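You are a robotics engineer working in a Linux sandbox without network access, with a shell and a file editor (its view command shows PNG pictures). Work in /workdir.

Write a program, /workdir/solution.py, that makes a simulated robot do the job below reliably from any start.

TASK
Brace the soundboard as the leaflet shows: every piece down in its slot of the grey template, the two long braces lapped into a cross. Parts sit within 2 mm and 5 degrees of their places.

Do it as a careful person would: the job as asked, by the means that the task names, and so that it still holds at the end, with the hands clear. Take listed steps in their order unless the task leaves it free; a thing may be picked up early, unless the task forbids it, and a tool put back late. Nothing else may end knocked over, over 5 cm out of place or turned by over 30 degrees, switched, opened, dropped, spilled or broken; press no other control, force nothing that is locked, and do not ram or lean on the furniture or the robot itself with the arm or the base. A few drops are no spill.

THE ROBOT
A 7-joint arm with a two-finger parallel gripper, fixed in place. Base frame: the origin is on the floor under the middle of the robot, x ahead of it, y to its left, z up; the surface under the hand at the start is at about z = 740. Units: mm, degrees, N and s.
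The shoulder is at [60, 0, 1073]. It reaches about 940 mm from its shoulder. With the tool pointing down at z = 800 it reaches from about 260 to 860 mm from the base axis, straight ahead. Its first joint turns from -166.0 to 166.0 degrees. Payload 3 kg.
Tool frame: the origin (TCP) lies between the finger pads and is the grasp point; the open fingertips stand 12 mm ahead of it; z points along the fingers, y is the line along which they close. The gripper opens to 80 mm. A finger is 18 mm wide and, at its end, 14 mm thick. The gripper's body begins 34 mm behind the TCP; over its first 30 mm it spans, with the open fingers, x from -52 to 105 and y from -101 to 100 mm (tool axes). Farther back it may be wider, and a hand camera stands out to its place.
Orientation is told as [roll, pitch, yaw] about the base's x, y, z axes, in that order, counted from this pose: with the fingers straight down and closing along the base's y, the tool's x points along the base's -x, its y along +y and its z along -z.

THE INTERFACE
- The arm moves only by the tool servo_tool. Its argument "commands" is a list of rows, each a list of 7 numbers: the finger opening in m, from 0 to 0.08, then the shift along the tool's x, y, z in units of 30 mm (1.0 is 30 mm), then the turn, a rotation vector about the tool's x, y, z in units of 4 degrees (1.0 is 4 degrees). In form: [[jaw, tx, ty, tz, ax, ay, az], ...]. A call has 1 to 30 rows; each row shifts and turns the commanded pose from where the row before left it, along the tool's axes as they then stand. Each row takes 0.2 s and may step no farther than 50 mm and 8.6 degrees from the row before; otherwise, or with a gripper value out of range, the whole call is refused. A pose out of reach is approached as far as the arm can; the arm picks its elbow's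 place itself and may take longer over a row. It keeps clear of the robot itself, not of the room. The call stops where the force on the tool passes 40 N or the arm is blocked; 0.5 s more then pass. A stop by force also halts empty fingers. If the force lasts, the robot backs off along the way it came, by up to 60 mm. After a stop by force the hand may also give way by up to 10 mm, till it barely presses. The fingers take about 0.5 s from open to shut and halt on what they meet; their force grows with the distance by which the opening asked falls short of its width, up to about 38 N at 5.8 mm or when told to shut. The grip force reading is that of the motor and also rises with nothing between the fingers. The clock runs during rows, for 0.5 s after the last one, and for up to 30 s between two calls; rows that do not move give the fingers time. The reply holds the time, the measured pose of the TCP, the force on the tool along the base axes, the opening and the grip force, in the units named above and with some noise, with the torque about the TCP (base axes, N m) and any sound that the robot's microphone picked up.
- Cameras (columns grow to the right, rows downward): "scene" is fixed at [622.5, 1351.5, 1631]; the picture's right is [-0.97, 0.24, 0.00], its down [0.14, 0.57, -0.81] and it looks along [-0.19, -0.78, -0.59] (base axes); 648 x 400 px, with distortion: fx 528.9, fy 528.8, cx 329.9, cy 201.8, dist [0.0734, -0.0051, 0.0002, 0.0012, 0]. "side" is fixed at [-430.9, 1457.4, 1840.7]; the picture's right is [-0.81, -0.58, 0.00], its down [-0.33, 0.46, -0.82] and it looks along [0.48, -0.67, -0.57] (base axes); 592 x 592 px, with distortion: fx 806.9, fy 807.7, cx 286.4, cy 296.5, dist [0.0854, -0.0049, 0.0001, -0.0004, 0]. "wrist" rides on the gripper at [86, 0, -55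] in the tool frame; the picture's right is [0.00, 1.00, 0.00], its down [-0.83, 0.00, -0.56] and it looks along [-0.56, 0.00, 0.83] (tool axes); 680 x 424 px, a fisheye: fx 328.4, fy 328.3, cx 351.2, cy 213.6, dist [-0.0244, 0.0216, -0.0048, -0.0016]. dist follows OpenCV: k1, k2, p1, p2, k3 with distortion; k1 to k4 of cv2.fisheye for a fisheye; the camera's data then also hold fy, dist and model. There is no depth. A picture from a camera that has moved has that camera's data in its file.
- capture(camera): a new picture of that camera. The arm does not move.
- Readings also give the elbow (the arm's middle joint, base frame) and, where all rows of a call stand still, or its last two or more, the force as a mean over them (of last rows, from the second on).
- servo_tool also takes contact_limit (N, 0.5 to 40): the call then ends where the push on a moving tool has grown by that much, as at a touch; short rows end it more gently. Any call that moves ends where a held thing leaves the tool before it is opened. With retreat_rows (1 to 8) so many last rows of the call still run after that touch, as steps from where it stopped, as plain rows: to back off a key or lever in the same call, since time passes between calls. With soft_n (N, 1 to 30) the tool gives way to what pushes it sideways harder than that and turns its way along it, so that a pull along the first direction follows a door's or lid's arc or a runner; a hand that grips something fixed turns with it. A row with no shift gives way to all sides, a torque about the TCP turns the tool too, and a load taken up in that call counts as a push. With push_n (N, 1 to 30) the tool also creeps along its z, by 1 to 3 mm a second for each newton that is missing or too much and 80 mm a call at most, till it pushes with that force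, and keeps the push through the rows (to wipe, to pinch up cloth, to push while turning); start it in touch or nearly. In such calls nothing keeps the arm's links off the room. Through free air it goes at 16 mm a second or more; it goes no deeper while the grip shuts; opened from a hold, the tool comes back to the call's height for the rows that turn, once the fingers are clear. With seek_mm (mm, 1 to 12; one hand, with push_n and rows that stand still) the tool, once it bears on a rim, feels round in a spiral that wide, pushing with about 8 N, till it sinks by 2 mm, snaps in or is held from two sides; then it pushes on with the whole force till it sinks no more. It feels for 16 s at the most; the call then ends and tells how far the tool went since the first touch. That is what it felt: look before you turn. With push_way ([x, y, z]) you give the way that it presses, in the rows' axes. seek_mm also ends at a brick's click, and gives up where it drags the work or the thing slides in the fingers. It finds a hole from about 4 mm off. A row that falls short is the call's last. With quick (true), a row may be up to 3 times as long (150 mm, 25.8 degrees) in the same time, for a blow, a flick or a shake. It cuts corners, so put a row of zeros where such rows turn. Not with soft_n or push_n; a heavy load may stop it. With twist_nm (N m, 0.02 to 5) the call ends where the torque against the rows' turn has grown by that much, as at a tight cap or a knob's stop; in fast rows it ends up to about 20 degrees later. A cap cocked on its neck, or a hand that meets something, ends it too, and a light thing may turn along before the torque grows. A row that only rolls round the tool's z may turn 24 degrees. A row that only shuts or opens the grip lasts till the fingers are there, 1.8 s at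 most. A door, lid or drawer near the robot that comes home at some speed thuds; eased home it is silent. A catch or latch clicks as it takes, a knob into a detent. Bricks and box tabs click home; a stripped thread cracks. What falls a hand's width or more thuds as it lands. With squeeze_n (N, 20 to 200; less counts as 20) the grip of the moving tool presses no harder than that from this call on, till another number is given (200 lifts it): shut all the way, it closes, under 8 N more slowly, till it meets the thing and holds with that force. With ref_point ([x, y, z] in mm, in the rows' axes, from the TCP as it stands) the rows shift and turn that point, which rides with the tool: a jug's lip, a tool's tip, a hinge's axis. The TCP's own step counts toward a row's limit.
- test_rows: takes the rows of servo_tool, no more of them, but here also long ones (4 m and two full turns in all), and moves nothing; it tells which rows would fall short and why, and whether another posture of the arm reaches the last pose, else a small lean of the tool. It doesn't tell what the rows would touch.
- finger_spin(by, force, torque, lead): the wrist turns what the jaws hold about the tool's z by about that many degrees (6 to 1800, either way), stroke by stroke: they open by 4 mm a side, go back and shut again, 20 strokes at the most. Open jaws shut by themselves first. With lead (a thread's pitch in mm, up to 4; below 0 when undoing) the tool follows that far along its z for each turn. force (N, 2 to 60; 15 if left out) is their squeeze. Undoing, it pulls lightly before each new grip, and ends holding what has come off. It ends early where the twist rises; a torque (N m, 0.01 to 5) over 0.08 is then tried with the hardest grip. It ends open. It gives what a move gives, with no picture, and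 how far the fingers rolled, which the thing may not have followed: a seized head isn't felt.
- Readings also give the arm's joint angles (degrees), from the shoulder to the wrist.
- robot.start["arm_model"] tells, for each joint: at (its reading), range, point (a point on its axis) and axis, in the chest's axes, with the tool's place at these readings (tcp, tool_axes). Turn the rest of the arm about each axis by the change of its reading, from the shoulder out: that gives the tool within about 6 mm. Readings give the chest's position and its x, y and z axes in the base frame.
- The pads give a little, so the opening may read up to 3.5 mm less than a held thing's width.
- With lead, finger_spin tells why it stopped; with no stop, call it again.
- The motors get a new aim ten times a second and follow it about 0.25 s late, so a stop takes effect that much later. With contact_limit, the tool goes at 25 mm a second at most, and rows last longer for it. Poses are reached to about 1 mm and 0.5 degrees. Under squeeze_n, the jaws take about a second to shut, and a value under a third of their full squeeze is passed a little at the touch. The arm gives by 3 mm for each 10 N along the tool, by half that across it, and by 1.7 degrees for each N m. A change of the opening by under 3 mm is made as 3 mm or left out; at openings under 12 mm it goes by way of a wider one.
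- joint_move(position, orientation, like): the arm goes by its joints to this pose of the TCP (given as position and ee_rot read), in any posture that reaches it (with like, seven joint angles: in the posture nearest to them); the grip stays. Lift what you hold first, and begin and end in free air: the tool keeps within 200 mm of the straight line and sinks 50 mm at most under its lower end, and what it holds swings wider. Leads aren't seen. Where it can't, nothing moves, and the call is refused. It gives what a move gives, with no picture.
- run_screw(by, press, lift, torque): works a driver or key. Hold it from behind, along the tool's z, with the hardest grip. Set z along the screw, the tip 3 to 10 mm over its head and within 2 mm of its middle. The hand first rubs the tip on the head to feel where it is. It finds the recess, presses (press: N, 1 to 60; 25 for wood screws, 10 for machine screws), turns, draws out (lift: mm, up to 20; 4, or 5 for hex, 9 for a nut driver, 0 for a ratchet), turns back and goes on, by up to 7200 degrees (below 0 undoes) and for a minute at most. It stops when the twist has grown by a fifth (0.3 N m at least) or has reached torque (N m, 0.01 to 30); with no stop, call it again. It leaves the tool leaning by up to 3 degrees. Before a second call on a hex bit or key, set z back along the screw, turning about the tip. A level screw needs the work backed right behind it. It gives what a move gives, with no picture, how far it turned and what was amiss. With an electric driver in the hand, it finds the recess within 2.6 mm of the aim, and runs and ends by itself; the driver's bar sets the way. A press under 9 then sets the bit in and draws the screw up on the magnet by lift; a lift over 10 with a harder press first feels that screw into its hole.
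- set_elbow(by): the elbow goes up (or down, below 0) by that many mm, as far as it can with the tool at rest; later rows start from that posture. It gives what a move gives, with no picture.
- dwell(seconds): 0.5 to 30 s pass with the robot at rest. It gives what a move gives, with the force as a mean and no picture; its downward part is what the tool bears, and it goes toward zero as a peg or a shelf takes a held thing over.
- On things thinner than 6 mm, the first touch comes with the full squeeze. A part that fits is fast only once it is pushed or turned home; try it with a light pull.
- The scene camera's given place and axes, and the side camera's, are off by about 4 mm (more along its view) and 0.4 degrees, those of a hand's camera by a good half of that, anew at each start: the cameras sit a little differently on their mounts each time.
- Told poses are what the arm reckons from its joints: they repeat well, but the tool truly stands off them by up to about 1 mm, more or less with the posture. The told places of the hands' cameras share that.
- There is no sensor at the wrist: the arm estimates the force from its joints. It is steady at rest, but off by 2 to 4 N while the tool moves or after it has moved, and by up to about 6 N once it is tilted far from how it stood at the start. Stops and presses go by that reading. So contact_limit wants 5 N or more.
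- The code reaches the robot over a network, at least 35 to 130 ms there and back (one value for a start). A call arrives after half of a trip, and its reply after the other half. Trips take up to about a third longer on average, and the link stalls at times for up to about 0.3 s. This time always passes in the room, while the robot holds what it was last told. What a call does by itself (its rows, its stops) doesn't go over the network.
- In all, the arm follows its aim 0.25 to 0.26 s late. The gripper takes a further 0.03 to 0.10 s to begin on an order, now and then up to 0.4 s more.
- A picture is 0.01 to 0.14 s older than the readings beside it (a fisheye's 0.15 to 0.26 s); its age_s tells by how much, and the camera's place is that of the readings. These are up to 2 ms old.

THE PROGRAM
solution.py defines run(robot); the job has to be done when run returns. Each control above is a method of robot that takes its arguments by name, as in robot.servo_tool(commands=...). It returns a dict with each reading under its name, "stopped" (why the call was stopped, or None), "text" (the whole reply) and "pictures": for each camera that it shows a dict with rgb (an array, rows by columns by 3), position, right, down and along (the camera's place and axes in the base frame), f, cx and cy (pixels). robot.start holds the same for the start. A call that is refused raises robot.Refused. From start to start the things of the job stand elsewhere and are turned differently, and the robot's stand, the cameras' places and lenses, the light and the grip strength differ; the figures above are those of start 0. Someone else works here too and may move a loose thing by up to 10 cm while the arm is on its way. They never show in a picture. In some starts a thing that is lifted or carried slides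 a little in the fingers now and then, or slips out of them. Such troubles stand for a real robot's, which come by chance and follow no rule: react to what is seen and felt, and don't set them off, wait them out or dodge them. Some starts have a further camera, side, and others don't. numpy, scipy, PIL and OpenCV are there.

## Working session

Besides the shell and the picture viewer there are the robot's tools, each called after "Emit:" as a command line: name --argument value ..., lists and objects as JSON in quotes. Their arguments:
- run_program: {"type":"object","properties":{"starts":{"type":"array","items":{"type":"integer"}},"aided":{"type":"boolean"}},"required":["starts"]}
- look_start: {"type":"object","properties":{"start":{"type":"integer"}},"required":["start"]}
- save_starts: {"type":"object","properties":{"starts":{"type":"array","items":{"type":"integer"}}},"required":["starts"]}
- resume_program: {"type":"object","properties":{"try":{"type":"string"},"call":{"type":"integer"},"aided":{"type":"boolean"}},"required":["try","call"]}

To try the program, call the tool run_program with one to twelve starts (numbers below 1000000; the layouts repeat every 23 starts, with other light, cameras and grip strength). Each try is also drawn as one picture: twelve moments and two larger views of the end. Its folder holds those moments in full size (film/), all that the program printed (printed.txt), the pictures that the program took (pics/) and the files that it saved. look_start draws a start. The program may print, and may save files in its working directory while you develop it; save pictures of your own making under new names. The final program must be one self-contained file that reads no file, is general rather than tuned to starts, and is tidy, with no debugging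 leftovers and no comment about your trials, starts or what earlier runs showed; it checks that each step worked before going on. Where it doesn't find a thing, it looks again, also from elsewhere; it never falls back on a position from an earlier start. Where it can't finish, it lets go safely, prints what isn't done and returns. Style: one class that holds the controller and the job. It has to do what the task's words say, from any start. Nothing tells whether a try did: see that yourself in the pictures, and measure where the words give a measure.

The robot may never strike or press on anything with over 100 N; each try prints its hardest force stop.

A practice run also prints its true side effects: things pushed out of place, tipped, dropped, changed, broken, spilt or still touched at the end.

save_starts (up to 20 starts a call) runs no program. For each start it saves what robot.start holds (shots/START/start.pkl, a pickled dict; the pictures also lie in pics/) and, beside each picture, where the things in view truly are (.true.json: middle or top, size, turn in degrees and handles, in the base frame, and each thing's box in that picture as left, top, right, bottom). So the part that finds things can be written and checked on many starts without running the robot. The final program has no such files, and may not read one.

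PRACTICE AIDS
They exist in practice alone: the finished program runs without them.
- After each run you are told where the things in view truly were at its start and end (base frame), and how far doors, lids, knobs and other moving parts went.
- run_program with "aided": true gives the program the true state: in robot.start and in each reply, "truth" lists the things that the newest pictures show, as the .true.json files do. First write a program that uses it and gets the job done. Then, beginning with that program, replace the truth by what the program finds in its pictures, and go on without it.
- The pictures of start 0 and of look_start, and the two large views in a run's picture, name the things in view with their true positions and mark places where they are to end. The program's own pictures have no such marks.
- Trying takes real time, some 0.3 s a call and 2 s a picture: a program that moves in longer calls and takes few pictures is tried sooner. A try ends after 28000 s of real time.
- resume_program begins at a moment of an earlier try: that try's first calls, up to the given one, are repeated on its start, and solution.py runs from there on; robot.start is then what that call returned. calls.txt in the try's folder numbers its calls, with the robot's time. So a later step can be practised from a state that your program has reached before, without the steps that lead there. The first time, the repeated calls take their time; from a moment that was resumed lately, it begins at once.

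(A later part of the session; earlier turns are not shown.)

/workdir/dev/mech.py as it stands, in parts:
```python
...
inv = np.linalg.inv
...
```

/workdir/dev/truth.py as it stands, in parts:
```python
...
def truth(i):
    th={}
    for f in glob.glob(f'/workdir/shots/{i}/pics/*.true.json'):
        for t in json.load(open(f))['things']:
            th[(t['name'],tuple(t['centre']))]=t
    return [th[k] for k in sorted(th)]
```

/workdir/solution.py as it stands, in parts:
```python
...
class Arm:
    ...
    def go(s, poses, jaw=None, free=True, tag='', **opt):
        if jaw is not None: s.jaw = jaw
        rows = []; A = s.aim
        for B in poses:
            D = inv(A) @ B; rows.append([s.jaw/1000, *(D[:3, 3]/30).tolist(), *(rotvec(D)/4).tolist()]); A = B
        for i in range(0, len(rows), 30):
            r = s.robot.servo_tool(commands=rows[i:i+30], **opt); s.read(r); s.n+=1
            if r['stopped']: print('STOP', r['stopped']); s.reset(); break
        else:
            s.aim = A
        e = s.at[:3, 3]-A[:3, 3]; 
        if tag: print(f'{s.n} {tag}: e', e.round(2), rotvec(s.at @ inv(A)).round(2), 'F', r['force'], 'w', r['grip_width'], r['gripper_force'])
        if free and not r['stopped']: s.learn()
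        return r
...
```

View /workdir/view/a.png

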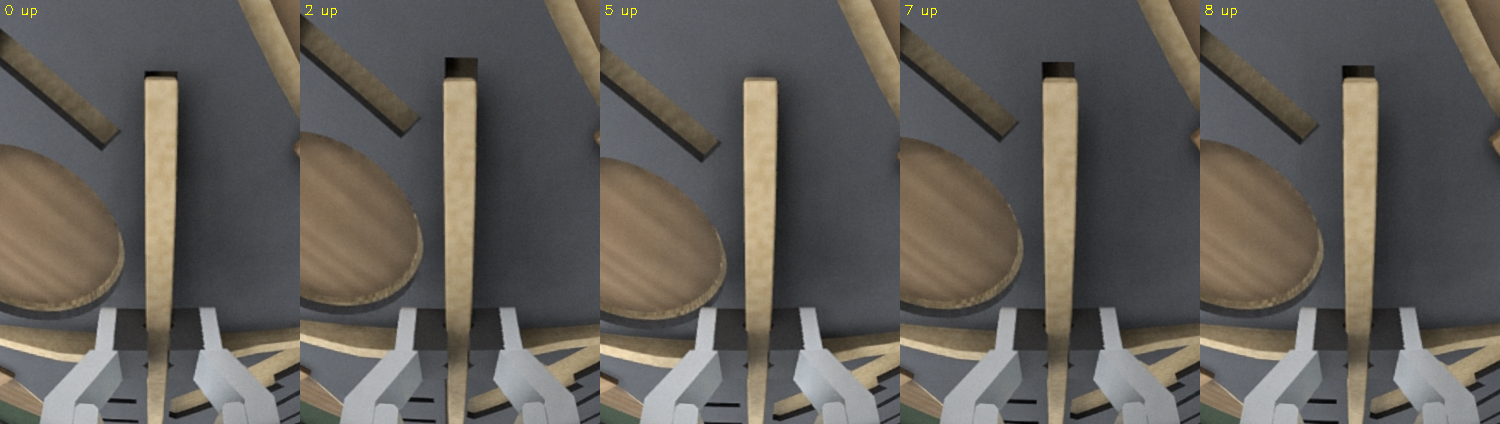

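```bash
cd /workdir; cat > dev/q.py <<'E'
from base import *; from truth import truth
import collections
names=collections.Counter()
for i in range(23):
    s=pickle.load(open(f'shots/{i}/start.pkl','rb')); T=truth(i); P=[t for t in T if 'leaflet' not in t['name']]
    for t in T: names[t['name']]+=1
    c=np.array([t['centre'] for t in P])-[60,0,0]; az=np.degrees(np.arctan2(c[:,1],c[:,0])); r=np.hypot(c[:,0],c[:,1])
    L=[t for t in T if 'leaflet' in t['name']]
    print(i,s['position'],s['arm_model'].get('joints',[{}])[0].get('point') if isinstance(s['arm_model'],dict) else '',s['chest position'],min(t['foot_top_z'][0] for t in P),len(P),'az',az.min().round(),az.max().round(),'r',r.min().round(),r.max().round(),[(l['centre'],l['yaw']) for l in L])
print(names); print(json.dumps(s['arm_model'])[:900])
E
python3 dev/q.py
```

```text
0 [225.3, 436.4, 1022.5] None [-0.3, -0.1, 1073.1] 740.0 14 az -36.0 71.0 r 281.0 778.0 []
1 [348.9, 336.8, 1068.2] None [-0.1, -0.0, 1073.2] 740.0 14 az -8.0 89.0 r 448.0 800.0 []
2 [452.2, 255.6, 1079.7] None [0.0, -0.1, 1073.0] 740.0 14 az -8.0 94.0 r 345.0 735.0 [([731.0, 481.0, 873.0], -43.0)]
3 [444.7, 262.8, 983.9] None [0.2, -0.1, 1073.1] 740.0 15 az -4.0 87.0 r 355.0 801.0 [([646.0, 623.0, 873.0], -45.0)]
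4 [549.0, 51.0, 1015.0] None [0.0, -0.0, 1072.8] 740.0 14 az -56.0 45.0 r 432.0 786.0 [([867.0, -51.0, 873.0], -98.0)]
5 [465.8, -32.4, 985.2] None [-0.1, -0.1, 1072.9] 740.0 14 az -9.0 72.0 r 504.0 861.0 []
6 [53.8, 502.2, 1018.9] None [-0.1, 0.0, 1072.9] 740.0 14 az -4.0 83.0 r 428.0 871.0 []
7 [118.5, 354.9, 1011.5] None [-0.2, 0.1, 1072.9] 740.0 14 az -5.0 87.0 r 332.0 823.0 []
8 [353.7, 154.0, 1058.0] None [0.2, -0.1, 1073.1] 740.0 14 az -54.0 57.0 r 451.0 857.0 []
9 [308.5, 458.4, 1051.1] None [-0.1, -0.1, 1072.9] 740.0 14 az 3.0 94.0 r 491.0 767.0 []
10 [40.1, 459.6, 1030.7] None [-0.0, 0.1, 1072.9] 740.0 14 az -13.0 90.0 r 498.0 779.0 []
11 [391.0, 287.0, 1053.4] None [-0.0, 0.1, 1073.0] 740.0 14 az -43.0 51.0 r 518.0 787.0 []
12 [234.9, 492.9, 1023.6] None [0.0, -0.1, 1072.9] 740.0 14 az -3.0 89.0 r 432.0 825.0 []
13 [411.6, 255.8, 1010.8] None [0.2, -0.1, 1073.1] 740.0 15 az 1.0 93.0 r 495.0 838.0 [([635.0, 535.0, 873.0], -38.0)]
14 [179.8, 524.7, 1040.8] None [0.2, 0.1, 1073.0] 740.0 14 az -7.0 79.0 r 322.0 881.0 []
15 [478.9, 191.6, 1005.0] None [0.0, -0.0, 1073.1] 740.0 14 az -17.0 74.0 r 379.0 857.0 [([781.0, 397.0, 873.0], -41.0)]
16 [77.0, 394.3, 1007.1] None [-0.0, 0.1, 1073.2] 740.0 14 az -9.0 83.0 r 416.0 805.0 []
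17 [2.8, 489.7, 1070.5] None [0.0, 0.0, 1072.9] 740.0 14 az -12.0 91.0 r 487.0 779.0 []
18 [-36.5, 404.9, 1038.7] None [-0.1, 0.3, 1073.0] 740.0 14 az -4.0 92.0 r 392.0 776.0 []
19 [328.1, 357.7, 1089.3] None [0.1, 0.0, 1073.1] 740.0 14 az -6.0 85.0 r 484.0 861.0 []
20 [396.1, 108.2, 1077.7] None [-0.1, -0.2, 1072.8] 740.0 14 az -4.0 91.0 r 284.0 833.0 []
21 [344.6, 441.3, 1088.3] None [0.0, 0.1, 1073.0] 740.0 14 az -14.0 95.0 r 475.0 773.0 [([696.0, 492.0, 873.0], -48.0)]
22 [406.0, 163.1, 1019.2] None [-0.2, -0.0, 1073.1] 740.0 15 az -2.0 96.0 r 334.0 800.0 []
Counter({'finger brace': 138, 'bottom-notched cross brace': 23, 'dark bridge plate': 23, 'flat neck graft': 23, 'long tone bar': 23, 'short tone bar': 23, 'tail block': 23, 'thick cross bar': 23, 'top-notched cross brace': 23, 'bracing leaflet': 6, 'wooden rest': 3})
{"at": [24.09, -25.32, 1.14, 152.75, 0.62, 52.56, 24.74], "range": [[-164.0, 164.0], [-99.0, 99.0], [-164.0, 164.0], [6.0, 174.0], [-164.0, 164.0], [-33.0, 179.0], [-209.0, 119.0]], "point": [[60.0, 0.0, 0.0], [60.0, 0.0, 0.0], [-63.4, -55.2, 285.6], [4.0, -23.2, 320.9], [326.1, 126.2, 153.0], [326.1, 126.2, 153.0], [406.1, 163.1, 46.1]], "axis": [[0.0, 0.0, 1.0], [-0.4081, 0.9129, 0.0], [-0.3904, -0.1746, 0.9039], [-0.4245, 0.9054, -0.0085], [0.7212, 0.3324, -0.6078], [-0.4186, 0.9082, 0.0], [0.0002, 0.0001, -1.0]], "slides": [false, false, false, false, false, false, false], "tcp": [406.1, 163.1, -53.9], "tool_axes": [[-1.0, -0.0001, -0.0002], [-0.0001, 1.0, 0.0001], [0.0002, 0.0001, -1.0]]}
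```

```bash
mkdir -p /workdir/src; cd /workdir; cat > src/a_head.py <<'E'
"""Braces a soundboard: finds the template and the pieces with the hand camera and seats them in the leaflet's order.

Poses are 4x4 matrices in mm, angles are in degrees. The board's frame has its origin on the template's top where
the long braces cross, x toward the neck. A piece's frame lies in the middle of its underside, x along its length.
"""
import itertools
from types import SimpleNamespace

import cv2
import numpy as np
from numpy.linalg import inv, norm
from scipy.spatial.transform import Rotation


# ---------------------------------------------------------------- poses and paths

def shift(x=0.0, y=0.0, z=0.0):
    pose = np.eye(4)
    pose[:3, 3] = x, y, z
    return pose


def turn(x=0.0, y=0.0, z=0.0):
    pose = np.eye(4)
    pose[:3, :3] = Rotation.from_rotvec([x, y, z], degrees=True).as_matrix()
    return pose


def nudge(six):
    return shift(*six[:3]) @ turn(*six[3:])


def rotvec(pose):
    return Rotation.from_matrix(pose[:3, :3]).as_rotvec(degrees=True)


def heading(pose):
    return np.degrees(np.arctan2(pose[1, 0], pose[0, 0]))


def carry(pose, points):
    return np.asarray(points, float) @ pose[:3, :3].T + pose[:3, 3]


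def at_height(pose, z):
    return shift(z=z - pose[2, 3]) @ pose


DOWN = np.diag([-1.0, 1.0, -1.0, 1.0])      # the tool with its fingers straight down
SHOULDER = np.array([60.0, 0.0, 1073.0])


def polar(pose):
    """A tool pose as bearing, radius, height, wrist turn and two leans: the terms in which the arm travels."""
    x, y, _ = pose[:3, 3] - SHOULDER
    bearing = np.degrees(np.arctan2(y, x))
    quat = Rotation.from_matrix((pose @ DOWN)[:3, :3]).as_quat()
    yaw = np.degrees(2 * np.arctan2(quat[2], quat[3]))
    roll, pitch, _ = rotvec(turn(z=-yaw) @ pose @ DOWN)
    return np.array([bearing, np.hypot(x, y), pose[2, 3], (yaw - bearing + 135) % 360 - 135, roll, pitch])


def unpolar(bearing, radius, z, wrist=0.0, roll=0.0, pitch=0.0):
    return shift(*SHOULDER[:2]) @ turn(z=bearing) @ shift(radius, 0, z) @ turn(z=wrist) @ turn(roll, pitch) @ DOWN


def line(start, end, step):
    way, spin = end[:3, 3] - start[:3, 3], rotvec(inv(start) @ end)
    count = int(max(norm(way) / step, norm(spin) / min(step, 6))) + 1
    return [shift(*way * t) @ start @ turn(*spin * t) for t in np.arange(1, count + 1) / count]


def arc(start, end, step):
    a, b = polar(start), polar(end)
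    d = b - a
    way = norm([np.radians(d[0]) * max(a[1], b[1]), d[1], d[2]])
    spin = abs(d[0] + d[3]) + norm(d[4:]) + 0.3 * abs(d[3]) * np.radians(max(norm(a[4:]), norm(b[4:])))
    count = int(max(way / step, spin / min(8, step / 4))) + 1
    return [unpolar(*(a + d * t)) for t in np.arange(1, count + 1) / count]


def wrist_centre(pose):
    flange = carry(pose, [0, 0, -207])
    inward = SHOULDER - flange
    inward -= pose[:3, 2] * (inward @ pose[:3, 2])
    return flange + 88 * inward / norm(inward)


def in_reach(pose):
    _, radius, _, wrist, _, _ = polar(pose)
    return -112 < wrist < 202 and radius > 245 and norm(wrist_centre(pose) - SHOULDER) < 706


# ---------------------------------------------------------------- the kit

def prism(near, far):
    """Points along the edges of the prism between two like polygons, with the normals of the faces that meet there."""
    near, far = np.array(near, float), np.array(far, float)
    axis = (far[0] - near[0]) / norm(far[0] - near[0])
    sides = np.cross(np.roll(near, -1, 0) - near, axis)
    sides *= np.sign((sides * near).sum()) / norm(sides, axis=1)[:, None]
    edges = []
    for i, side in enumerate(sides):
        j = (i + 1) % len(near)
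        edges += [(near[i], near[j], side, -axis), (far[i], far[j], side, axis)]
        if sides[j] @ (near[i] - near[j]) < 0:
            edges.append((near[j], far[j], side, sides[j]))
    rows = []
    for a, b, first, second in edges:
        count = int(np.clip(norm(b - a) / 1.5, 3, 20 + norm(b - a) / 8))
        rows += [(a + (b - a) * t, (b - a) / norm(b - a), first, second) for t in (np.arange(count) + 0.5) / count]
    points, along, first, second = np.array(rows).transpose(1, 0, 2)
    return dict(points=points, along=along, first=first, second=second, corners=np.vstack([near, far]))


def kind(name, near, far, tone, holds, tips, twins):
    """holds: places along it where it is best taken; tips: the fingertips' height over its underside then;
    twins: the turns that leave it looking the same."""
    shape = prism(near, far)
    length, width, height = np.ptp(shape['corners'], axis=0)
    return SimpleNamespace(name=name, length=length, width=width, height=height, tone=tone, holds=holds, tips=tips,
                           twins=twins, **shape)


def bar(name, width, profile, holds, tips, tone='pale'):
    """A bar by its side view; half of that will do where both ends are alike."""
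    alike = min(x for x, _ in profile) > 0
    if alike:
        profile = profile + [(-x, z) for x, z in profile[::-1]]
    near, far = ([(x, side * width / 2, z) for x, z in profile] for side in (-1, 1))
    return kind(name, near, far, tone, holds, tips, [np.eye(4), turn(z=180)] if alike else [np.eye(4)])


SCALLOPS = [(15, 16), (-10, 11.5), (-40, 10.5), (-70, 14.5), (-100, 9), (-140, 6), (-140, 0)]
TAPER = [(140, 0), (140, 5.5), (75, 16)]
PLATE_FACE = [(-64, -15), (64, -15), (64, -8), (41, 15), (-41, 15), (-64, -8)]

PLATE = kind('bridge plate', [(*p, 0) for p in PLATE_FACE], [(*p, 4) for p in PLATE_FACE], 'dark', [0], 1.0, [np.eye(4)])
LOW_CROSS = bar('top-notched cross brace', 7, TAPER + [(39, 16), (39, 8), (31, 8), (31, 16)] + SCALLOPS, [64, -68], 7)
HIGH_CROSS = bar('bottom-notched cross brace', 7, TAPER + SCALLOPS + [(31, 0), (31, 8), (39, 8), (39, 0)], [64, -68], 7)
LONG_TONE = bar('long tone bar', 7, [(80, 0), (80, 5.5), (52, 11.5), (27, 14)], [8, -8], 7)
SHORT_TONE = bar('short tone bar', 7, [(60, 0), (60, 5.5), (39, 11.5), (20, 14)], [0], 7)
FINGER = bar('finger brace', 7, [(21, 0), (21, 7), (15, 10.7), (9, 12)], [0], 6)
GRAFT = bar('neck graft', 18, [(50, 0), (50, 8)], [0], 4.8)
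THICK = bar('thick cross bar', 11, [(90, 0), (90, 6.5), (70, 14.5), (50, 17)], [15, -15], 10)
TAIL = bar('tail block', 14, [(26, 0), (26, 30)], [0], 16, 'dark')

SLOT_DEPTH, SLOT_PLAY, END_PLAY = 4.0, 0.4, 0.55
BASE_TOP, MAT_TOP, CLAMP_TOP = -7.0, -19.0, 12.0                    # heights over the template's top
BASE = [(-238, -165), (207, -165), (207, 165), (-238, 165)]
CLAMPS = [(31, 110, 90), (180, 101, 48), (-196, 123, 132)]          # place and direction, mirrored on the other side
SOUND_HOLE = 70.0, 39.0
OUTLINE = [184, 186, 187, 184, 166, 134, 109, 99, 100, 106, 121, 143, 166, 188, 207, 217, 219, 217, 215]
LEAFLET = SimpleNamespace(width=420.0, top_back=139.0, depth=193.0, height=265.0)
STEPS = [(PLATE, -71, 0, -90), (LOW_CROSS, -24.75, -24.75, 45), (HIGH_CROSS, -24.75, 24.75, -45),
         (LONG_TONE, -125, 5, -76), (SHORT_TONE, -163.1, -5, -76),
         (FINGER, -28.28, 73.54, 45), (FINGER, -56.57, 101.82, 45), (FINGER, -28.28, -73.54, -45),
         (FINGER, -56.57, -101.82, -45), (FINGER, 92, 53, 0), (FINGER, 92, -53, 0),
         (GRAFT, 156.8, 0, 90), (THICK, 127, 0, 90), (TAIL, -200.1, 0, 90)]


def rectangle(length, width):
    return np.array([(-1, -1, 0), (1, -1, 0), (1, 1, 0), (-1, 1, 0)]) * [length / 2, width / 2, 0]


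def flat(polygon, z=0.0):
    return np.c_[np.array(polygon, float)[:, :2], np.full(len(polygon), z)]


def slot_rim(piece):
    """The rim of a piece's slot in the piece's frame, counter-clockwise. The plate's has reliefs for the fingers."""
    if piece is not PLATE:
        return flat(rectangle(piece.length + 2 * END_PLAY, piece.width + 2 * SLOT_PLAY), SLOT_DEPTH)
    half = [(12, -29), (12, -15.5), (64.5, -15.5), (64.5, -7.8), (41.2, 15.5), (12, 15.5), (12, 29)]
    return flat(half + [(-x, y) for x, y in half[::-1]], SLOT_DEPTH)


def template_outline(grow=0.0):
    angles = np.radians(np.arange(0, 360, 10))
    radii = np.r_[OUTLINE, OUTLINE[-2:0:-1]] + grow
    return flat(np.c_[radii * np.cos(angles), radii * np.sin(angles)])


def sound_hole():
    angles = np.radians(np.arange(0, 360, 9))
    return flat(np.c_[SOUND_HOLE[0] + SOUND_HOLE[1] * np.cos(angles), SOUND_HOLE[1] * np.sin(angles)])


def clamp_outlines():
    return [carry(shift(x, side * y) @ turn(z=side * yaw), rectangle(42, 16)) for x, y, yaw in CLAMPS for side in (1, -1)]


def subdivide(polygon, step):
    """Points along a closed polygon and the direction of its side at each."""
    points, along = [], []
    for a, b in zip(polygon, np.roll(polygon, -1, 0)):
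        count = max(int(norm(b - a) / step), 1)
        points += [a + (b - a) * t for t in (np.arange(count) + 0.5) / count]
        along += [(b - a) / norm(b - a)] * count
    return np.array(points), np.array(along)


def chunks(piece):
    """The piece as short convex stretches, each a set of points."""
    points = np.vstack([piece.points, piece.corners])
    ends = np.linspace(-piece.length / 2, piece.length / 2, int(piece.length / 20) + 2)
    return [points[(points[:, 0] > a - 4) & (points[:, 0] < b + 4)] for a, b in zip(ends, ends[1:])]


# ---------------------------------------------------------------- pictures

def as_view(picture):
    pose = np.eye(4)
    pose[:3] = np.c_[picture['right'], picture['down'], picture['along'], picture['position']]
    rgb = cv2.GaussianBlur(picture['rgb'].astype(np.float32), (0, 0), 0.6) + 2
    red, green, blue = np.log(rgb).transpose(2, 0, 1)
    return SimpleNamespace(lens=picture, told=pose, pose=pose, light=green, red=red - green, blue=blue - green,
                           clear=np.ones(green.shape, np.uint8))


def project(view, points):
    lens = view.lens
    x, y, z = np.moveaxis((points - view.pose[:3, 3]) @ view.pose[:3, :3], -1, 0)
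    k = lens.get('dist', [0.0] * 5)
    if lens.get('model') == 'fisheye':
        radius = np.hypot(x, y) + 1e-9
        angle = np.arctan2(radius, z)
        a2 = angle ** 2
        scale = angle * (1 + a2 * (k[0] + a2 * (k[1] + a2 * (k[2] + a2 * k[3])))) / radius
    else:
        z = np.maximum(z, 0.7 * np.hypot(x, y))
        r2 = (x * x + y * y) / z ** 2
        scale = (1 + r2 * (k[0] + r2 * k[1])) / z
    return np.stack([lens['cx'] + lens['f'] * x * scale, lens['cy'] + lens.get('fy', lens['f']) * y * scale], -1)


def sample(image, pixels):
    return cv2.remap(image, pixels.astype(np.float32), None, cv2.INTER_LINEAR)


def paint(image, pixels, value):
    cv2.fillPoly(image, [np.round(np.asarray(pixels) * 8).astype(np.int32)], value, shift=3)


def hull(pixels):
    return cv2.convexHull(np.asarray(pixels, np.float32))[:, 0]


def ground(low, high, z, step):
    """A level grid of points: columns run along x, rows along y."""
    x, y = np.meshgrid(np.arange(low[0], high[0], step), np.arange(low[1], high[1], step))
    return np.dstack([x, y, np.full_like(x, z)]).astype(float)


def board_pattern(yaw, step):
    """The board's colours from above as log(red/green) and log(blue/green) over the mat's, and where they are known."""
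    size = int(620 / step) | 1
    pattern = np.zeros((size, size, 3), np.float32)

    def fill(polygon, colour):
        paint(pattern, carry(turn(z=yaw), flat(polygon))[:, :2] / step + size // 2, (*colour, 1.0))

    fill(np.array(BASE) * 1.08, (0.0, 0.0))
    fill(BASE, (0.36, -0.08))
    fill(template_outline(), (0.17, 0.26))
    fill(sound_hole(), (0.36, -0.08))
    for piece, x, y, angle in STEPS:
        fill(carry(shift(x, y) @ turn(z=angle), slot_rim(piece) * [1, 0.7, 1]), (0.3, -0.05))
    return pattern


def spot_board(view, low, high, z, step, yaws):
    """The best match of the board's colours in a picture: its likeness (up to 1) and its pose."""
    grid = ground(low, high, z, step)
    pixels = project(view, grid)
    seen = (sample(view.clear, pixels) > 0).astype(np.float32)
    colours = [np.clip(sample(cv2.blur(c, (3, 3)), pixels), -0.5, 0.5) * seen for c in (view.red, view.blue)]
    best = 0.0, None

    def total(image, weights):
        return cv2.filter2D(image, -1, np.ascontiguousarray(weights), borderType=cv2.BORDER_CONSTANT)

    for yaw in yaws:
        *pattern, known = board_pattern(yaw, step).transpose(2, 0, 1)
        area = total(seen, known) + 1
        shared = seen_spread = pattern_spread = 0
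        for colour, wanted in zip(colours, pattern):
            seen_sum, wanted_sum = total(colour, known), total(seen, wanted)
            shared += total(colour, wanted) - seen_sum * wanted_sum / area
            seen_spread += total(colour ** 2, known) - seen_sum ** 2 / area
            pattern_spread += ((wanted - wanted.sum() / known.sum()) ** 2 * known).sum()
        likeness = shared / np.sqrt((np.maximum(seen_spread, 0) + 1) * pattern_spread)
        cell = np.unravel_index(likeness.argmax(), likeness.shape)
        if likeness[cell] > best[0]:
            best = likeness[cell], shift(*grid[cell]) @ turn(z=yaw)
    return best
E
cat > dev/t1.py <<'E'
import sys,pickle,time; sys.path.insert(0,'src'); from a_head import *
for i in range(0,40):
    s=pickle.load(open(f'shots/{i}/start.pkl','rb')); out=[]; t=time.time()
    for n in ('wrist','scene','side'):
        if n not in s['pictures']: continue
        v=as_view(s['pictures'][n])
        if n=='wrist': v.clear[295:]=0; v.clear[295:,255:460]=1
        sc,P=spot_board(v,(-300,-700),(1000,1000),755,8,range(0,360,8))
        out.append(f'{n} {sc:.2f} {P[0,3]:.0f},{P[1,3]:.0f},{heading(P):.0f}')
    print(i,' | '.join(out),round(time.time()-t,1))
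E
python3 dev/t1.py
```

```text
0 wrist 0.70 404,212,-88 | scene 0.70 396,204,-88 | side 0.61 404,204,-88 2.1
1 wrist 0.74 484,292,-48 | scene 0.68 484,300,-48 | side 0.70 492,300,-48 2.0
2 wrist 0.68 452,260,-48 | scene 0.68 468,252,-48 | side 0.69 452,260,-48 2.1
3 wrist 0.63 412,364,-48 | scene 0.72 412,364,-48 | side 0.49 412,372,-48 2.1
4 wrist 0.65 500,-84,-88 | scene 0.76 508,-84,-88 | side 0.52 508,-84,-88 2.0
5 wrist 0.59 588,260,-48 | scene 0.71 588,268,-48 | side 0.75 596,260,-48 2.0
6 wrist 0.51 484,300,-48 | scene 0.74 484,308,-48 | side 0.77 484,300,-48 2.0
7 wrist 0.63 452,260,-48 | scene 0.74 452,260,-48 | side 0.76 452,268,-48 1.9
8 wrist 0.78 508,4,-88 | scene 0.74 500,28,-88 | side 0.65 500,20,-88 1.9
9 wrist 0.70 452,324,-48 | scene 0.71 452,332,-48 | side 0.46 452,332,-48 1.9
10 wrist 0.59 412,292,-48 | scene 0.73 420,300,-48 | side 0.74 412,292,-48 1.9
11 wrist 0.69 604,4,-88 | scene 0.70 604,36,-88 | side 0.76 612,12,-88 1.9
12 wrist 0.71 420,364,-48 | scene 0.65 396,396,-48 | side 0.56 420,372,-48 1.9
13 wrist 0.57 340,364,-48 | scene 0.75 356,356,-48 | side 0.76 340,372,-48 1.9
14 wrist 0.54 524,260,-48 | scene 0.71 524,252,-48 | side 0.76 524,260,-48 2.0
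15 wrist 0.67 524,188,-48 | scene 0.68 516,196,-48 | side 0.61 524,180,-48 2.0
16 wrist 0.53 516,252,-48 | scene 0.69 516,268,-48 | side 0.76 516,260,-48 2.0
17 wrist 0.58 412,292,-48 | scene 0.70 412,292,-48 | side 0.77 420,292,-48 2.0
18 wrist 0.57 412,292,-48 | scene 0.72 412,292,-48 | side 0.74 420,300,-48 1.9
19 wrist 0.76 484,292,-48 | scene 0.70 484,284,-48 | side 0.59 484,300,-48 2.0
20 wrist 0.69 412,292,-48 | scene 0.71 412,300,-48 | side 0.57 404,300,-48 2.0
21 wrist 0.70 412,292,-48 | scene 0.71 420,308,-48 | side 0.58 412,292,-48 2.1
22 wrist 0.70 420,372,-48 | scene 0.72 428,356,-48 | side 0.59 404,364,-48 2.1
23 wrist 0.72 404,212,-88 | scene 0.64 404,196,-88 | side 0.75 404,220,-88 2.1
24 wrist 0.70 484,300,-48 | scene 0.73 492,300,-48 | side 0.59 484,300,-48 2.1
25 wrist 0.48 444,260,-48 | scene 0.71 444,244,-48 | side 0.76 452,260,-48 2.0
26 wrist 0.72 412,364,-48 | scene 0.64 436,356,-48 | side 0.75 412,364,-48 2.0
27 wrist 0.73 508,-92,-88 | scene 0.81 508,-84,-88 | side 0.82 508,-84,-88 2.0
28 wrist 0.73 588,260,-48 | scene 0.68 588,268,-48 | side 0.58 596,260,-48 2.0
29 wrist 0.68 484,292,-48 | scene 0.71 484,308,-48 | side 0.76 484,300,-48 2.0
30 wrist 0.59 452,268,-48 | scene 0.72 452,260,-48 | side 0.78 452,260,-48 2.0
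31 wrist 0.67 500,12,-88 | scene 0.75 508,12,-88 | side 0.50 516,20,-88 2.0
32 wrist 0.61 452,332,-48 | scene 0.70 460,332,-48 | side 0.52 452,332,-48 2.0
33 wrist 0.70 412,292,-48 | scene 0.71 420,292,-48 | side 0.66 420,292,-48 2.0
34 wrist 0.47 604,12,-88 | scene 0.74 604,12,-88 | side 0.76 612,20,-88 2.1
35 wrist 0.68 420,364,-48 | scene 0.68 404,364,-48 | side 0.57 412,372,-48 2.1
36 wrist 0.70 348,364,-48 | scene 0.72 348,372,-48 | side 0.52 348,364,-40 2.1
37 wrist 0.61 524,260,-48 | scene 0.67 516,260,-48 | side 0.51 516,252,-48 2.1
38 wrist 0.58 516,188,-48 | scene 0.67 524,196,-48 | side 0.74 524,196,-48 2.1
39 wrist 0.47 516,260,-48 | scene 0.73 524,244,-48 | side 0.77 524,268,-48 2.2
```

```bash
cd /workdir; df -h . | tail -1; ls runs/007_start4/pics | head -4; cat > src/b_fit.py <<'E'


def find_edges(view, image, points, along, outward, reach):
    """Looks across a model's edges for the place where the image drops from 1 inside to 0 outside."""
    pixels = project(view, points)
    tangent = project(view, points + 0.2 * along) - pixels
    stretch = norm(tangent, axis=1) + 1e-9
    tangent /= stretch[:, None]
    normal = tangent[:, ::-1] * [-1, 1]
    normal *= np.sign(((project(view, points + 0.2 * outward) - pixels) * normal).sum(1))[:, None]
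    steps = np.arange(-reach - 3, reach + 3.1, 0.5)
    spots = pixels[:, None] + steps[:, None] * normal[:, None]
    profile = sum(sample(image, spots + side * tangent[:, None]) for side in (-0.6, 0.6)) / 2
    taps = np.arange(-2.5, 2.6, 0.5)
    drop = np.lib.stride_tricks.sliding_window_view(profile, len(taps), axis=1) @ (-0.78 * taps * np.exp(-taps ** 2 / 2))
    steps, rows = steps[5:-5], np.arange(len(points))
    peaks = (drop[:, 1:-1] >= drop[:, :-2]) & (drop[:, 1:-1] > drop[:, 2:])
    best = (np.minimum(drop[:, 1:-1], 0.8) * peaks * np.exp(-(steps[1:-1] / reach) ** 2 / 2)).argmax(1) + 1
    before, top, after = drop[rows, best - 1], drop[rows, best], drop[rows, best + 1]
    offset = steps[best] + np.clip(0.25 * (before - after) / (before - 2 * top + after - 1e-9), -0.5, 0.5)
    ends = pixels[:, None] + (offset[:, None, None] + [[-1.5], [1.5]]) * normal[:, None]
    inside, outside = sample(view.light, ends).T
    offset -= 0.6 * np.clip(inside - outside, -1.5, 1.5)        # blur lets the brighter side's colour reach farther
    visible = sample(view.clear, pixels[:, None] + np.array([[-2.0], [2.0]]) * normal[:, None]).all(1)
    found = visible & sample(view.clear, ends).all(1) & peaks[rows, best - 1] & (top > 0.3)
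    return SimpleNamespace(view=view, visible=visible, found=found, offset=offset, normal=normal[found],
                           pixels=(pixels + offset[:, None] * normal)[found])


def misfit(view, points, edges):
    return ((project(view, points[edges.found]) - edges.pixels) * edges.normal).sum(1)


def settle(errors, guess, spread, tolerance):
    """One robust least-squares step for parameters that are expected within spread of zero."""
    base = errors(guess)
    if len(base) < 4:
        return guess
    slopes = np.array([(errors(guess + 0.01 * unit) - base) / 0.01 for unit in np.eye(len(guess))]).T
    prior = 1 / np.square(spread)
    step = np.zeros(len(guess))
    for _ in range(6):
        weighted = slopes.T / (1 + ((base + slopes @ step) / tolerance) ** 2) ** 2
        step = -np.linalg.solve(weighted @ slopes + np.diag(prior), weighted @ base + prior * guess)
    return guess + step


def contour(piece, pose, view, floor):
    """The piece's edge points that bound it in this view, with their directions and the way out."""
    sight = carry(inv(pose), view.pose[:3, 3]) - piece.points
    first, second = (sight * piece.first).sum(1), (sight * piece.second).sum(1)
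    slant = norm(np.cross(sight, piece.along), axis=1) / norm(sight, axis=1)
    keep = (first * second < 0) & (slant > 0.35) & (carry(pose, piece.points)[:, 2] > floor)
    axes = pose[:3, :3].T
    return piece.points[keep], piece.along[keep] @ axes, (piece.first + piece.second)[keep] @ axes


def trace(piece, pose, views, reach, floor):
    for view in views:
        points, along, outward = contour(piece, pose, view, floor)
        if len(points):
            yield points, find_edges(view, getattr(view, piece.tone), carry(pose, points), along, outward, reach)


def fit_piece(piece, pose, views, spread, reaches=(10, 6, 3, 2), floor=0.0):
    """Moves a piece's pose onto its outlines in the views; spread is the play along and about its level axes."""
    frame = shift(*carry(pose, [0, 0, piece.height / 2])) @ turn(z=heading(pose))
    local = inv(frame) @ pose
    change = np.zeros(6)
    for reach in reaches:
        traced = list(trace(piece, frame @ nudge(change) @ local, views, reach, floor))

        def errors(six):
            moved = frame @ nudge(six) @ local
            return np.concatenate([[]] + [misfit(edges.view, carry(moved, points), edges) for points, edges in traced])

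        change = settle(errors, change, spread, 0.5 * reach)
    return frame @ nudge(change) @ local


def agreement(piece, pose, views, floor=0.0):
    """How much of the piece's outline the views bear out, from 0 to 1. Its ends and its notch count extra."""
    places, hits = [[]], [[]]
    for points, edges in trace(piece, pose, views, 3, floor):
        places.append(points[edges.visible, 0])
        hits.append((edges.found * np.exp(-(edges.offset / 1.5) ** 2))[edges.visible])
    x, hits = np.concatenate(places), np.concatenate(hits)
    if len(hits) < 8:
        return 0.0
    parts = [x < 0.5 - piece.length / 2, x > piece.length / 2 - 0.5, abs(x - 35) < 3.5]
    return 0.55 * hits.mean() + sum(0.15 * hits[part if part.any() else slice(None)].mean() for part in parts)


def slot_edges(steps):
    """Points along the rims of these slots and of the sound hole, their directions and the way out of the slot."""
    rims = [carry(shift(x, y, -SLOT_DEPTH) @ turn(z=yaw), slot_rim(piece)) for piece, x, y, yaw in steps]
    points, along = (np.vstack(part) for part in zip(*[subdivide(rim, 2.0) for rim in rims + [sound_hole()]]))
    keep = np.hypot(points[:, 0], points[:, 1]) > 8
    return points[keep], along[keep], np.cross(along[keep], [0, 0, 1])


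def trace_slots(view, board, steps, reach):
    """The slots' floors end at the rim where that hides them, else at the foot of the wall."""
    points, along, outward = slot_edges(steps)
    wall_seen = ((carry(inv(board), view.pose[:3, 3]) - points) * outward).sum(1) < 0
    points[wall_seen, 2] -= SLOT_DEPTH
    axes = board[:3, :3].T
    return points, find_edges(view, view.wood, carry(board, points), along @ axes, outward @ axes, reach)
E
cat > src/c_job.py <<'E'


# ---------------------------------------------------------------- the job

class Trouble(Exception):
    """A step went wrong in a way that calls for a fresh look and another try."""


class Job:
    TABLE = 740.0

    def __init__(self, robot):
        self.robot = robot
        self.jaw = 80.0
        self.mount = np.eye(4)          # how the hand camera truly sits, against how it is told to
        self.board = self.leaflet = self.colours = None
        self.read(robot.start)
        self.resync()

    # ------------------------------------------------------------ moving

    def read(self, reply):
        self.at = shift(*reply['position']) @ DOWN
        self.at[:3, :3] = Rotation.from_euler('xyz', reply['ee_rot'], degrees=True).as_matrix() @ DOWN[:3, :3]
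        self.width = reply['grip_width']

    def resync(self):
        self.aim = self.at.copy()
        self.certainty = np.zeros((6, 6))
        self.learn()

    def learn(self):
        """Rows add up on a commanded pose that is never told; readings in free air refine our copy of it."""
        effect = np.eye(6)
        effect[:3, 3:] = np.radians(np.cross(np.eye(3), self.aim[:3, 3])).T
        error = np.r_[self.at[:3, 3] - self.aim[:3, 3], rotvec(self.at @ inv(self.aim))]
        weighted = effect.T / np.square([0.3, 0.3, 0.3, 0.2, 0.2, 0.2])
        self.certainty = self.certainty + weighted @ effect
        self.aim = nudge(np.linalg.solve(self.certainty, weighted @ error)) @ self.aim

    def rows(self, poses):
        steps = [inv(a) @ b for a, b in zip([self.aim] + poses, poses)]
        return [[self.jaw / 1000, *(s[:3, 3] / 30).tolist(), *(rotvec(s) / 4).tolist()] for s in steps]

    def move(self, poses, free=True, **options):
        for first in range(0, len(poses), 30):
            part = poses[first:first + 30]
            reply = self.robot.servo_tool(commands=self.rows(part), **options)
            self.read(reply)
            if reply['stopped']:
                self.resync()
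                raise Trouble(reply['stopped'])
            self.aim = part[-1]
        if free:
            self.learn()

    def travel(self, goal):
        self.move(arc(self.aim, goal, 40) + [goal])

    # ------------------------------------------------------------ looking

    def look(self):
        view = as_view(self.robot.capture(camera='wrist')['pictures']['wrist'])
        view.tool, view.width = self.at, self.width
        return self.develop(view)

    def develop(self, view):
        """Works out what in a picture is wood, pale or dark, and what the fingers hide."""
        view.pose = view.told @ self.mount
        rows, columns = np.indices(view.light.shape)
        gap = view.width / 2 - 0.3
        (_, top), (left, _), (right, _) = project(view, carry(view.tool, [(10, 0, 13), (-9, -gap, 12), (-9, gap, 12)]))
        between = (columns > left) & (columns < right)
        in_lens = np.hypot(columns - view.lens['cx'], rows - view.lens['cy']) < 325
        view.clear = (((rows < top - 8) | between) & in_lens).astype(np.uint8)
        if self.colours is not None:
            mat, grey, spruce, oak = self.colours
            colour = np.dstack([view.red, view.blue, view.light])
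            woody = np.array([grey[1] - mat[1], mat[0] - grey[0], 0])
            glare = np.clip((np.exp(view.light) - 200) / 70, 0, 1)
            view.wood = ((colour - grey) @ woody / ((spruce - grey) @ woody) + glare).astype(np.float32)
            view.dark = np.clip((colour - grey) @ [4.5, 2.7, 0], -0.4, 1.5).astype(np.float32)
            oaken = cv2.GaussianBlur((colour - spruce) @ [1, 0, 0.04] / ((oak - spruce) @ [1, 0, 0.04]), (0, 0), 1.0)
            on_oak = np.zeros_like(view.wood)
            for polygon, value in [(flat(BASE, BASE_TOP), 1), (template_outline(5), 0), (sound_hole(), 1)]:
                paint(on_oak, project(view, carry(self.board, subdivide(polygon, 10)[0])), value)
            view.pale = (view.wood * (1 - on_oak * np.clip(oaken, 0, 1))).astype(np.float32)
        return view

    def learn_colours(self, view):
        plate = carry(shift(*STEPS[0][1:3], -SLOT_DEPTH) @ turn(z=STEPS[0][3]), ground((-35, -6), (35, 7), 0, 2)[:, :])
        patches = [subdivide(flat(BASE, MAT_TOP) * [1.07, 1.09, 1], 3)[0], subdivide(template_outline(-10), 3)[0],
                   plate.reshape(-1, 3), subdivide(flat(BASE, BASE_TOP) * [0.97, 0.96, 1], 3)[0]]
        colour = np.dstack([view.red, view.blue, view.light])
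        self.colours = []
        for patch in patches:
            pixels = project(view, carry(self.board, patch))[None]
            self.colours.append(np.median(sample(colour, pixels)[sample(view.clear, pixels) > 0], axis=0))

    def fit_board(self, views, spread, reaches):
        """Fits the template, and with it the camera's mount, to the slots in these views."""
        board, change = self.board, np.zeros(10)
        mount = self.mount
        for reach in reaches:
            traced = [trace_slots(view, self.board, STEPS, reach) for view in views]

            def errors(x):
                self.board, self.mount = board @ shift(*x[:3]) @ turn(z=x[3]), mount @ nudge(x[4:])
                for view in views:
                    view.pose = view.told @ self.mount
                return np.concatenate([misfit(edges.view, carry(self.board, points), edges) for points, edges in traced])

            change = settle(errors, change, spread, 0.4 * reach)
            left = errors(change)
        return (abs(left) < 1).sum() / max(sum(edges.visible.sum() for _, edges in traced), 1)

    def find_board(self):
        """Spots the board in the pictures at hand, or else looks round for it, and then looks at it from above."""
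        pictures = self.robot.start['pictures']
        views = [as_view(pictures[name]) for name in ('scene', 'side') if name in pictures] + [self.look()]
        z = self.TABLE - MAT_TOP
        for bearing in (0, 50, 100, -50, -100):
            likeness, board = max((spot_board(view, (-600, -1000), (1000, 1000), z, 8, range(0, 360, 8)) for view in views),
                                  key=lambda match: match[0])
            if likeness > 0.4:
                towards, radius = polar(board @ DOWN)[:2]
                self.travel(unpolar(towards, radius - 45, z + 250))
                view, middle = self.look(), board[:2, 3]
                yaws = [heading(board) + half + d for half in (0, 180) for d in range(-8, 9, 2)]
                likeness, self.board = spot_board(view, middle - 330, middle + 330, z, 2.5, yaws)
                if likeness > 0.55:
                    self.learn_colours(view)
                    if self.fit_board([self.develop(view)], [9, 9, 9, 3] + [1e-3] * 6, (5, 4, 3, 2)) > 0.5:
                        return view
            self.travel(unpolar(bearing, 380, self.TABLE + 320))
            views = [self.look()]
        raise Trouble('the template was not found')

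    def survey(self, offset=0.0):
        middle = polar(self.board @ DOWN)[0] + offset
        stations = [(b, 316) for b in (-54, -18, 18, 54)] + [(b, 600) for b in (56, 28, 0, -28, -56)]
        views = []
        for bearing, radius in stations:
            self.travel(unpolar(middle + bearing, radius, self.TABLE + 320))
            views.append(self.look())
        return views
E
cat > src/z_dev.py <<'E'


import pickle, time
class Recorder:
    def __init__(s, robot):
        s.robot, s.start, s.Refused, s.log = robot, robot.start, robot.Refused, []
    def __getattr__(s, name):
        def call(**kw):
            r = getattr(s.robot, name)(**kw)
            q = {k: v for k, v in r.items() if k != 'text' or name == 'test_rows'}
            if q.get('pictures'):
                q['pictures'] = {n: dict(p, rgb=cv2.imencode('.png', p['rgb'])[1]) for n, p in q['pictures'].items()}
            s.log.append((name, kw, q)); return r
        return call
    def save(s): pickle.dump((s.start, s.log), open('log.pkl', 'wb'))
E
cat > dev/exp3.py <<'E'
def run(robot):
    np.set_printoptions(suppress=True, linewidth=200, precision=2)
    rec=Recorder(robot); j=Job(rec); out=[]
    try:
        out.append(j.find_board()); print(j.board[:3,3],heading(j.board),j.colours)
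        out+=j.survey()
        j.travel(at_height(j.board@turn(z=90)@DOWN,1000))
        for x,y,yaw in ((-40,0,0),(-70,0,90),(-10,0,180),(10,10,270)):
            P=j.board@shift(x,y,95)@turn(z=yaw)@DOWN
            if not in_reach(P): print('no',yaw); continue
            j.travel(P); out.append(j.look())
        print(j.fit_board(out[-4:],[9,9,9,3,2,2,2,.4,.4,.4],(8,5,3,2,2)),j.board[:3,3],heading(j.board),j.mount[:3,3],rotvec(j.mount))
        j.jaw=0; P=j.board@shift(-30,0,12)@turn(z=90)@DOWN; j.travel(shift(z=40)@P); j.move(line(j.aim,shift(z=4)@P,8))
        for z in (2,0,-2,-3):
            j.move(line(j.aim,shift(z=z)@P,.5),free=False); print(z,j.at[2,3]-12,rec.log[-1][2]['force'])
        j.move(line(j.aim,shift(z=40)@P,8))
    finally:
        rec.save(); pickle.dump([(v.tool,v.width,v.lens) for v in out],open('views.pkl','wb'))
E
cat src/a_head.py src/b_fit.py src/c_job.py src/z_dev.py dev/exp3.py > solution.py
```

```text
/dev/vda        252G  1.8G   80G   3% /
000_scene.json
000_scene.png
000_side.json
000_side.png
```

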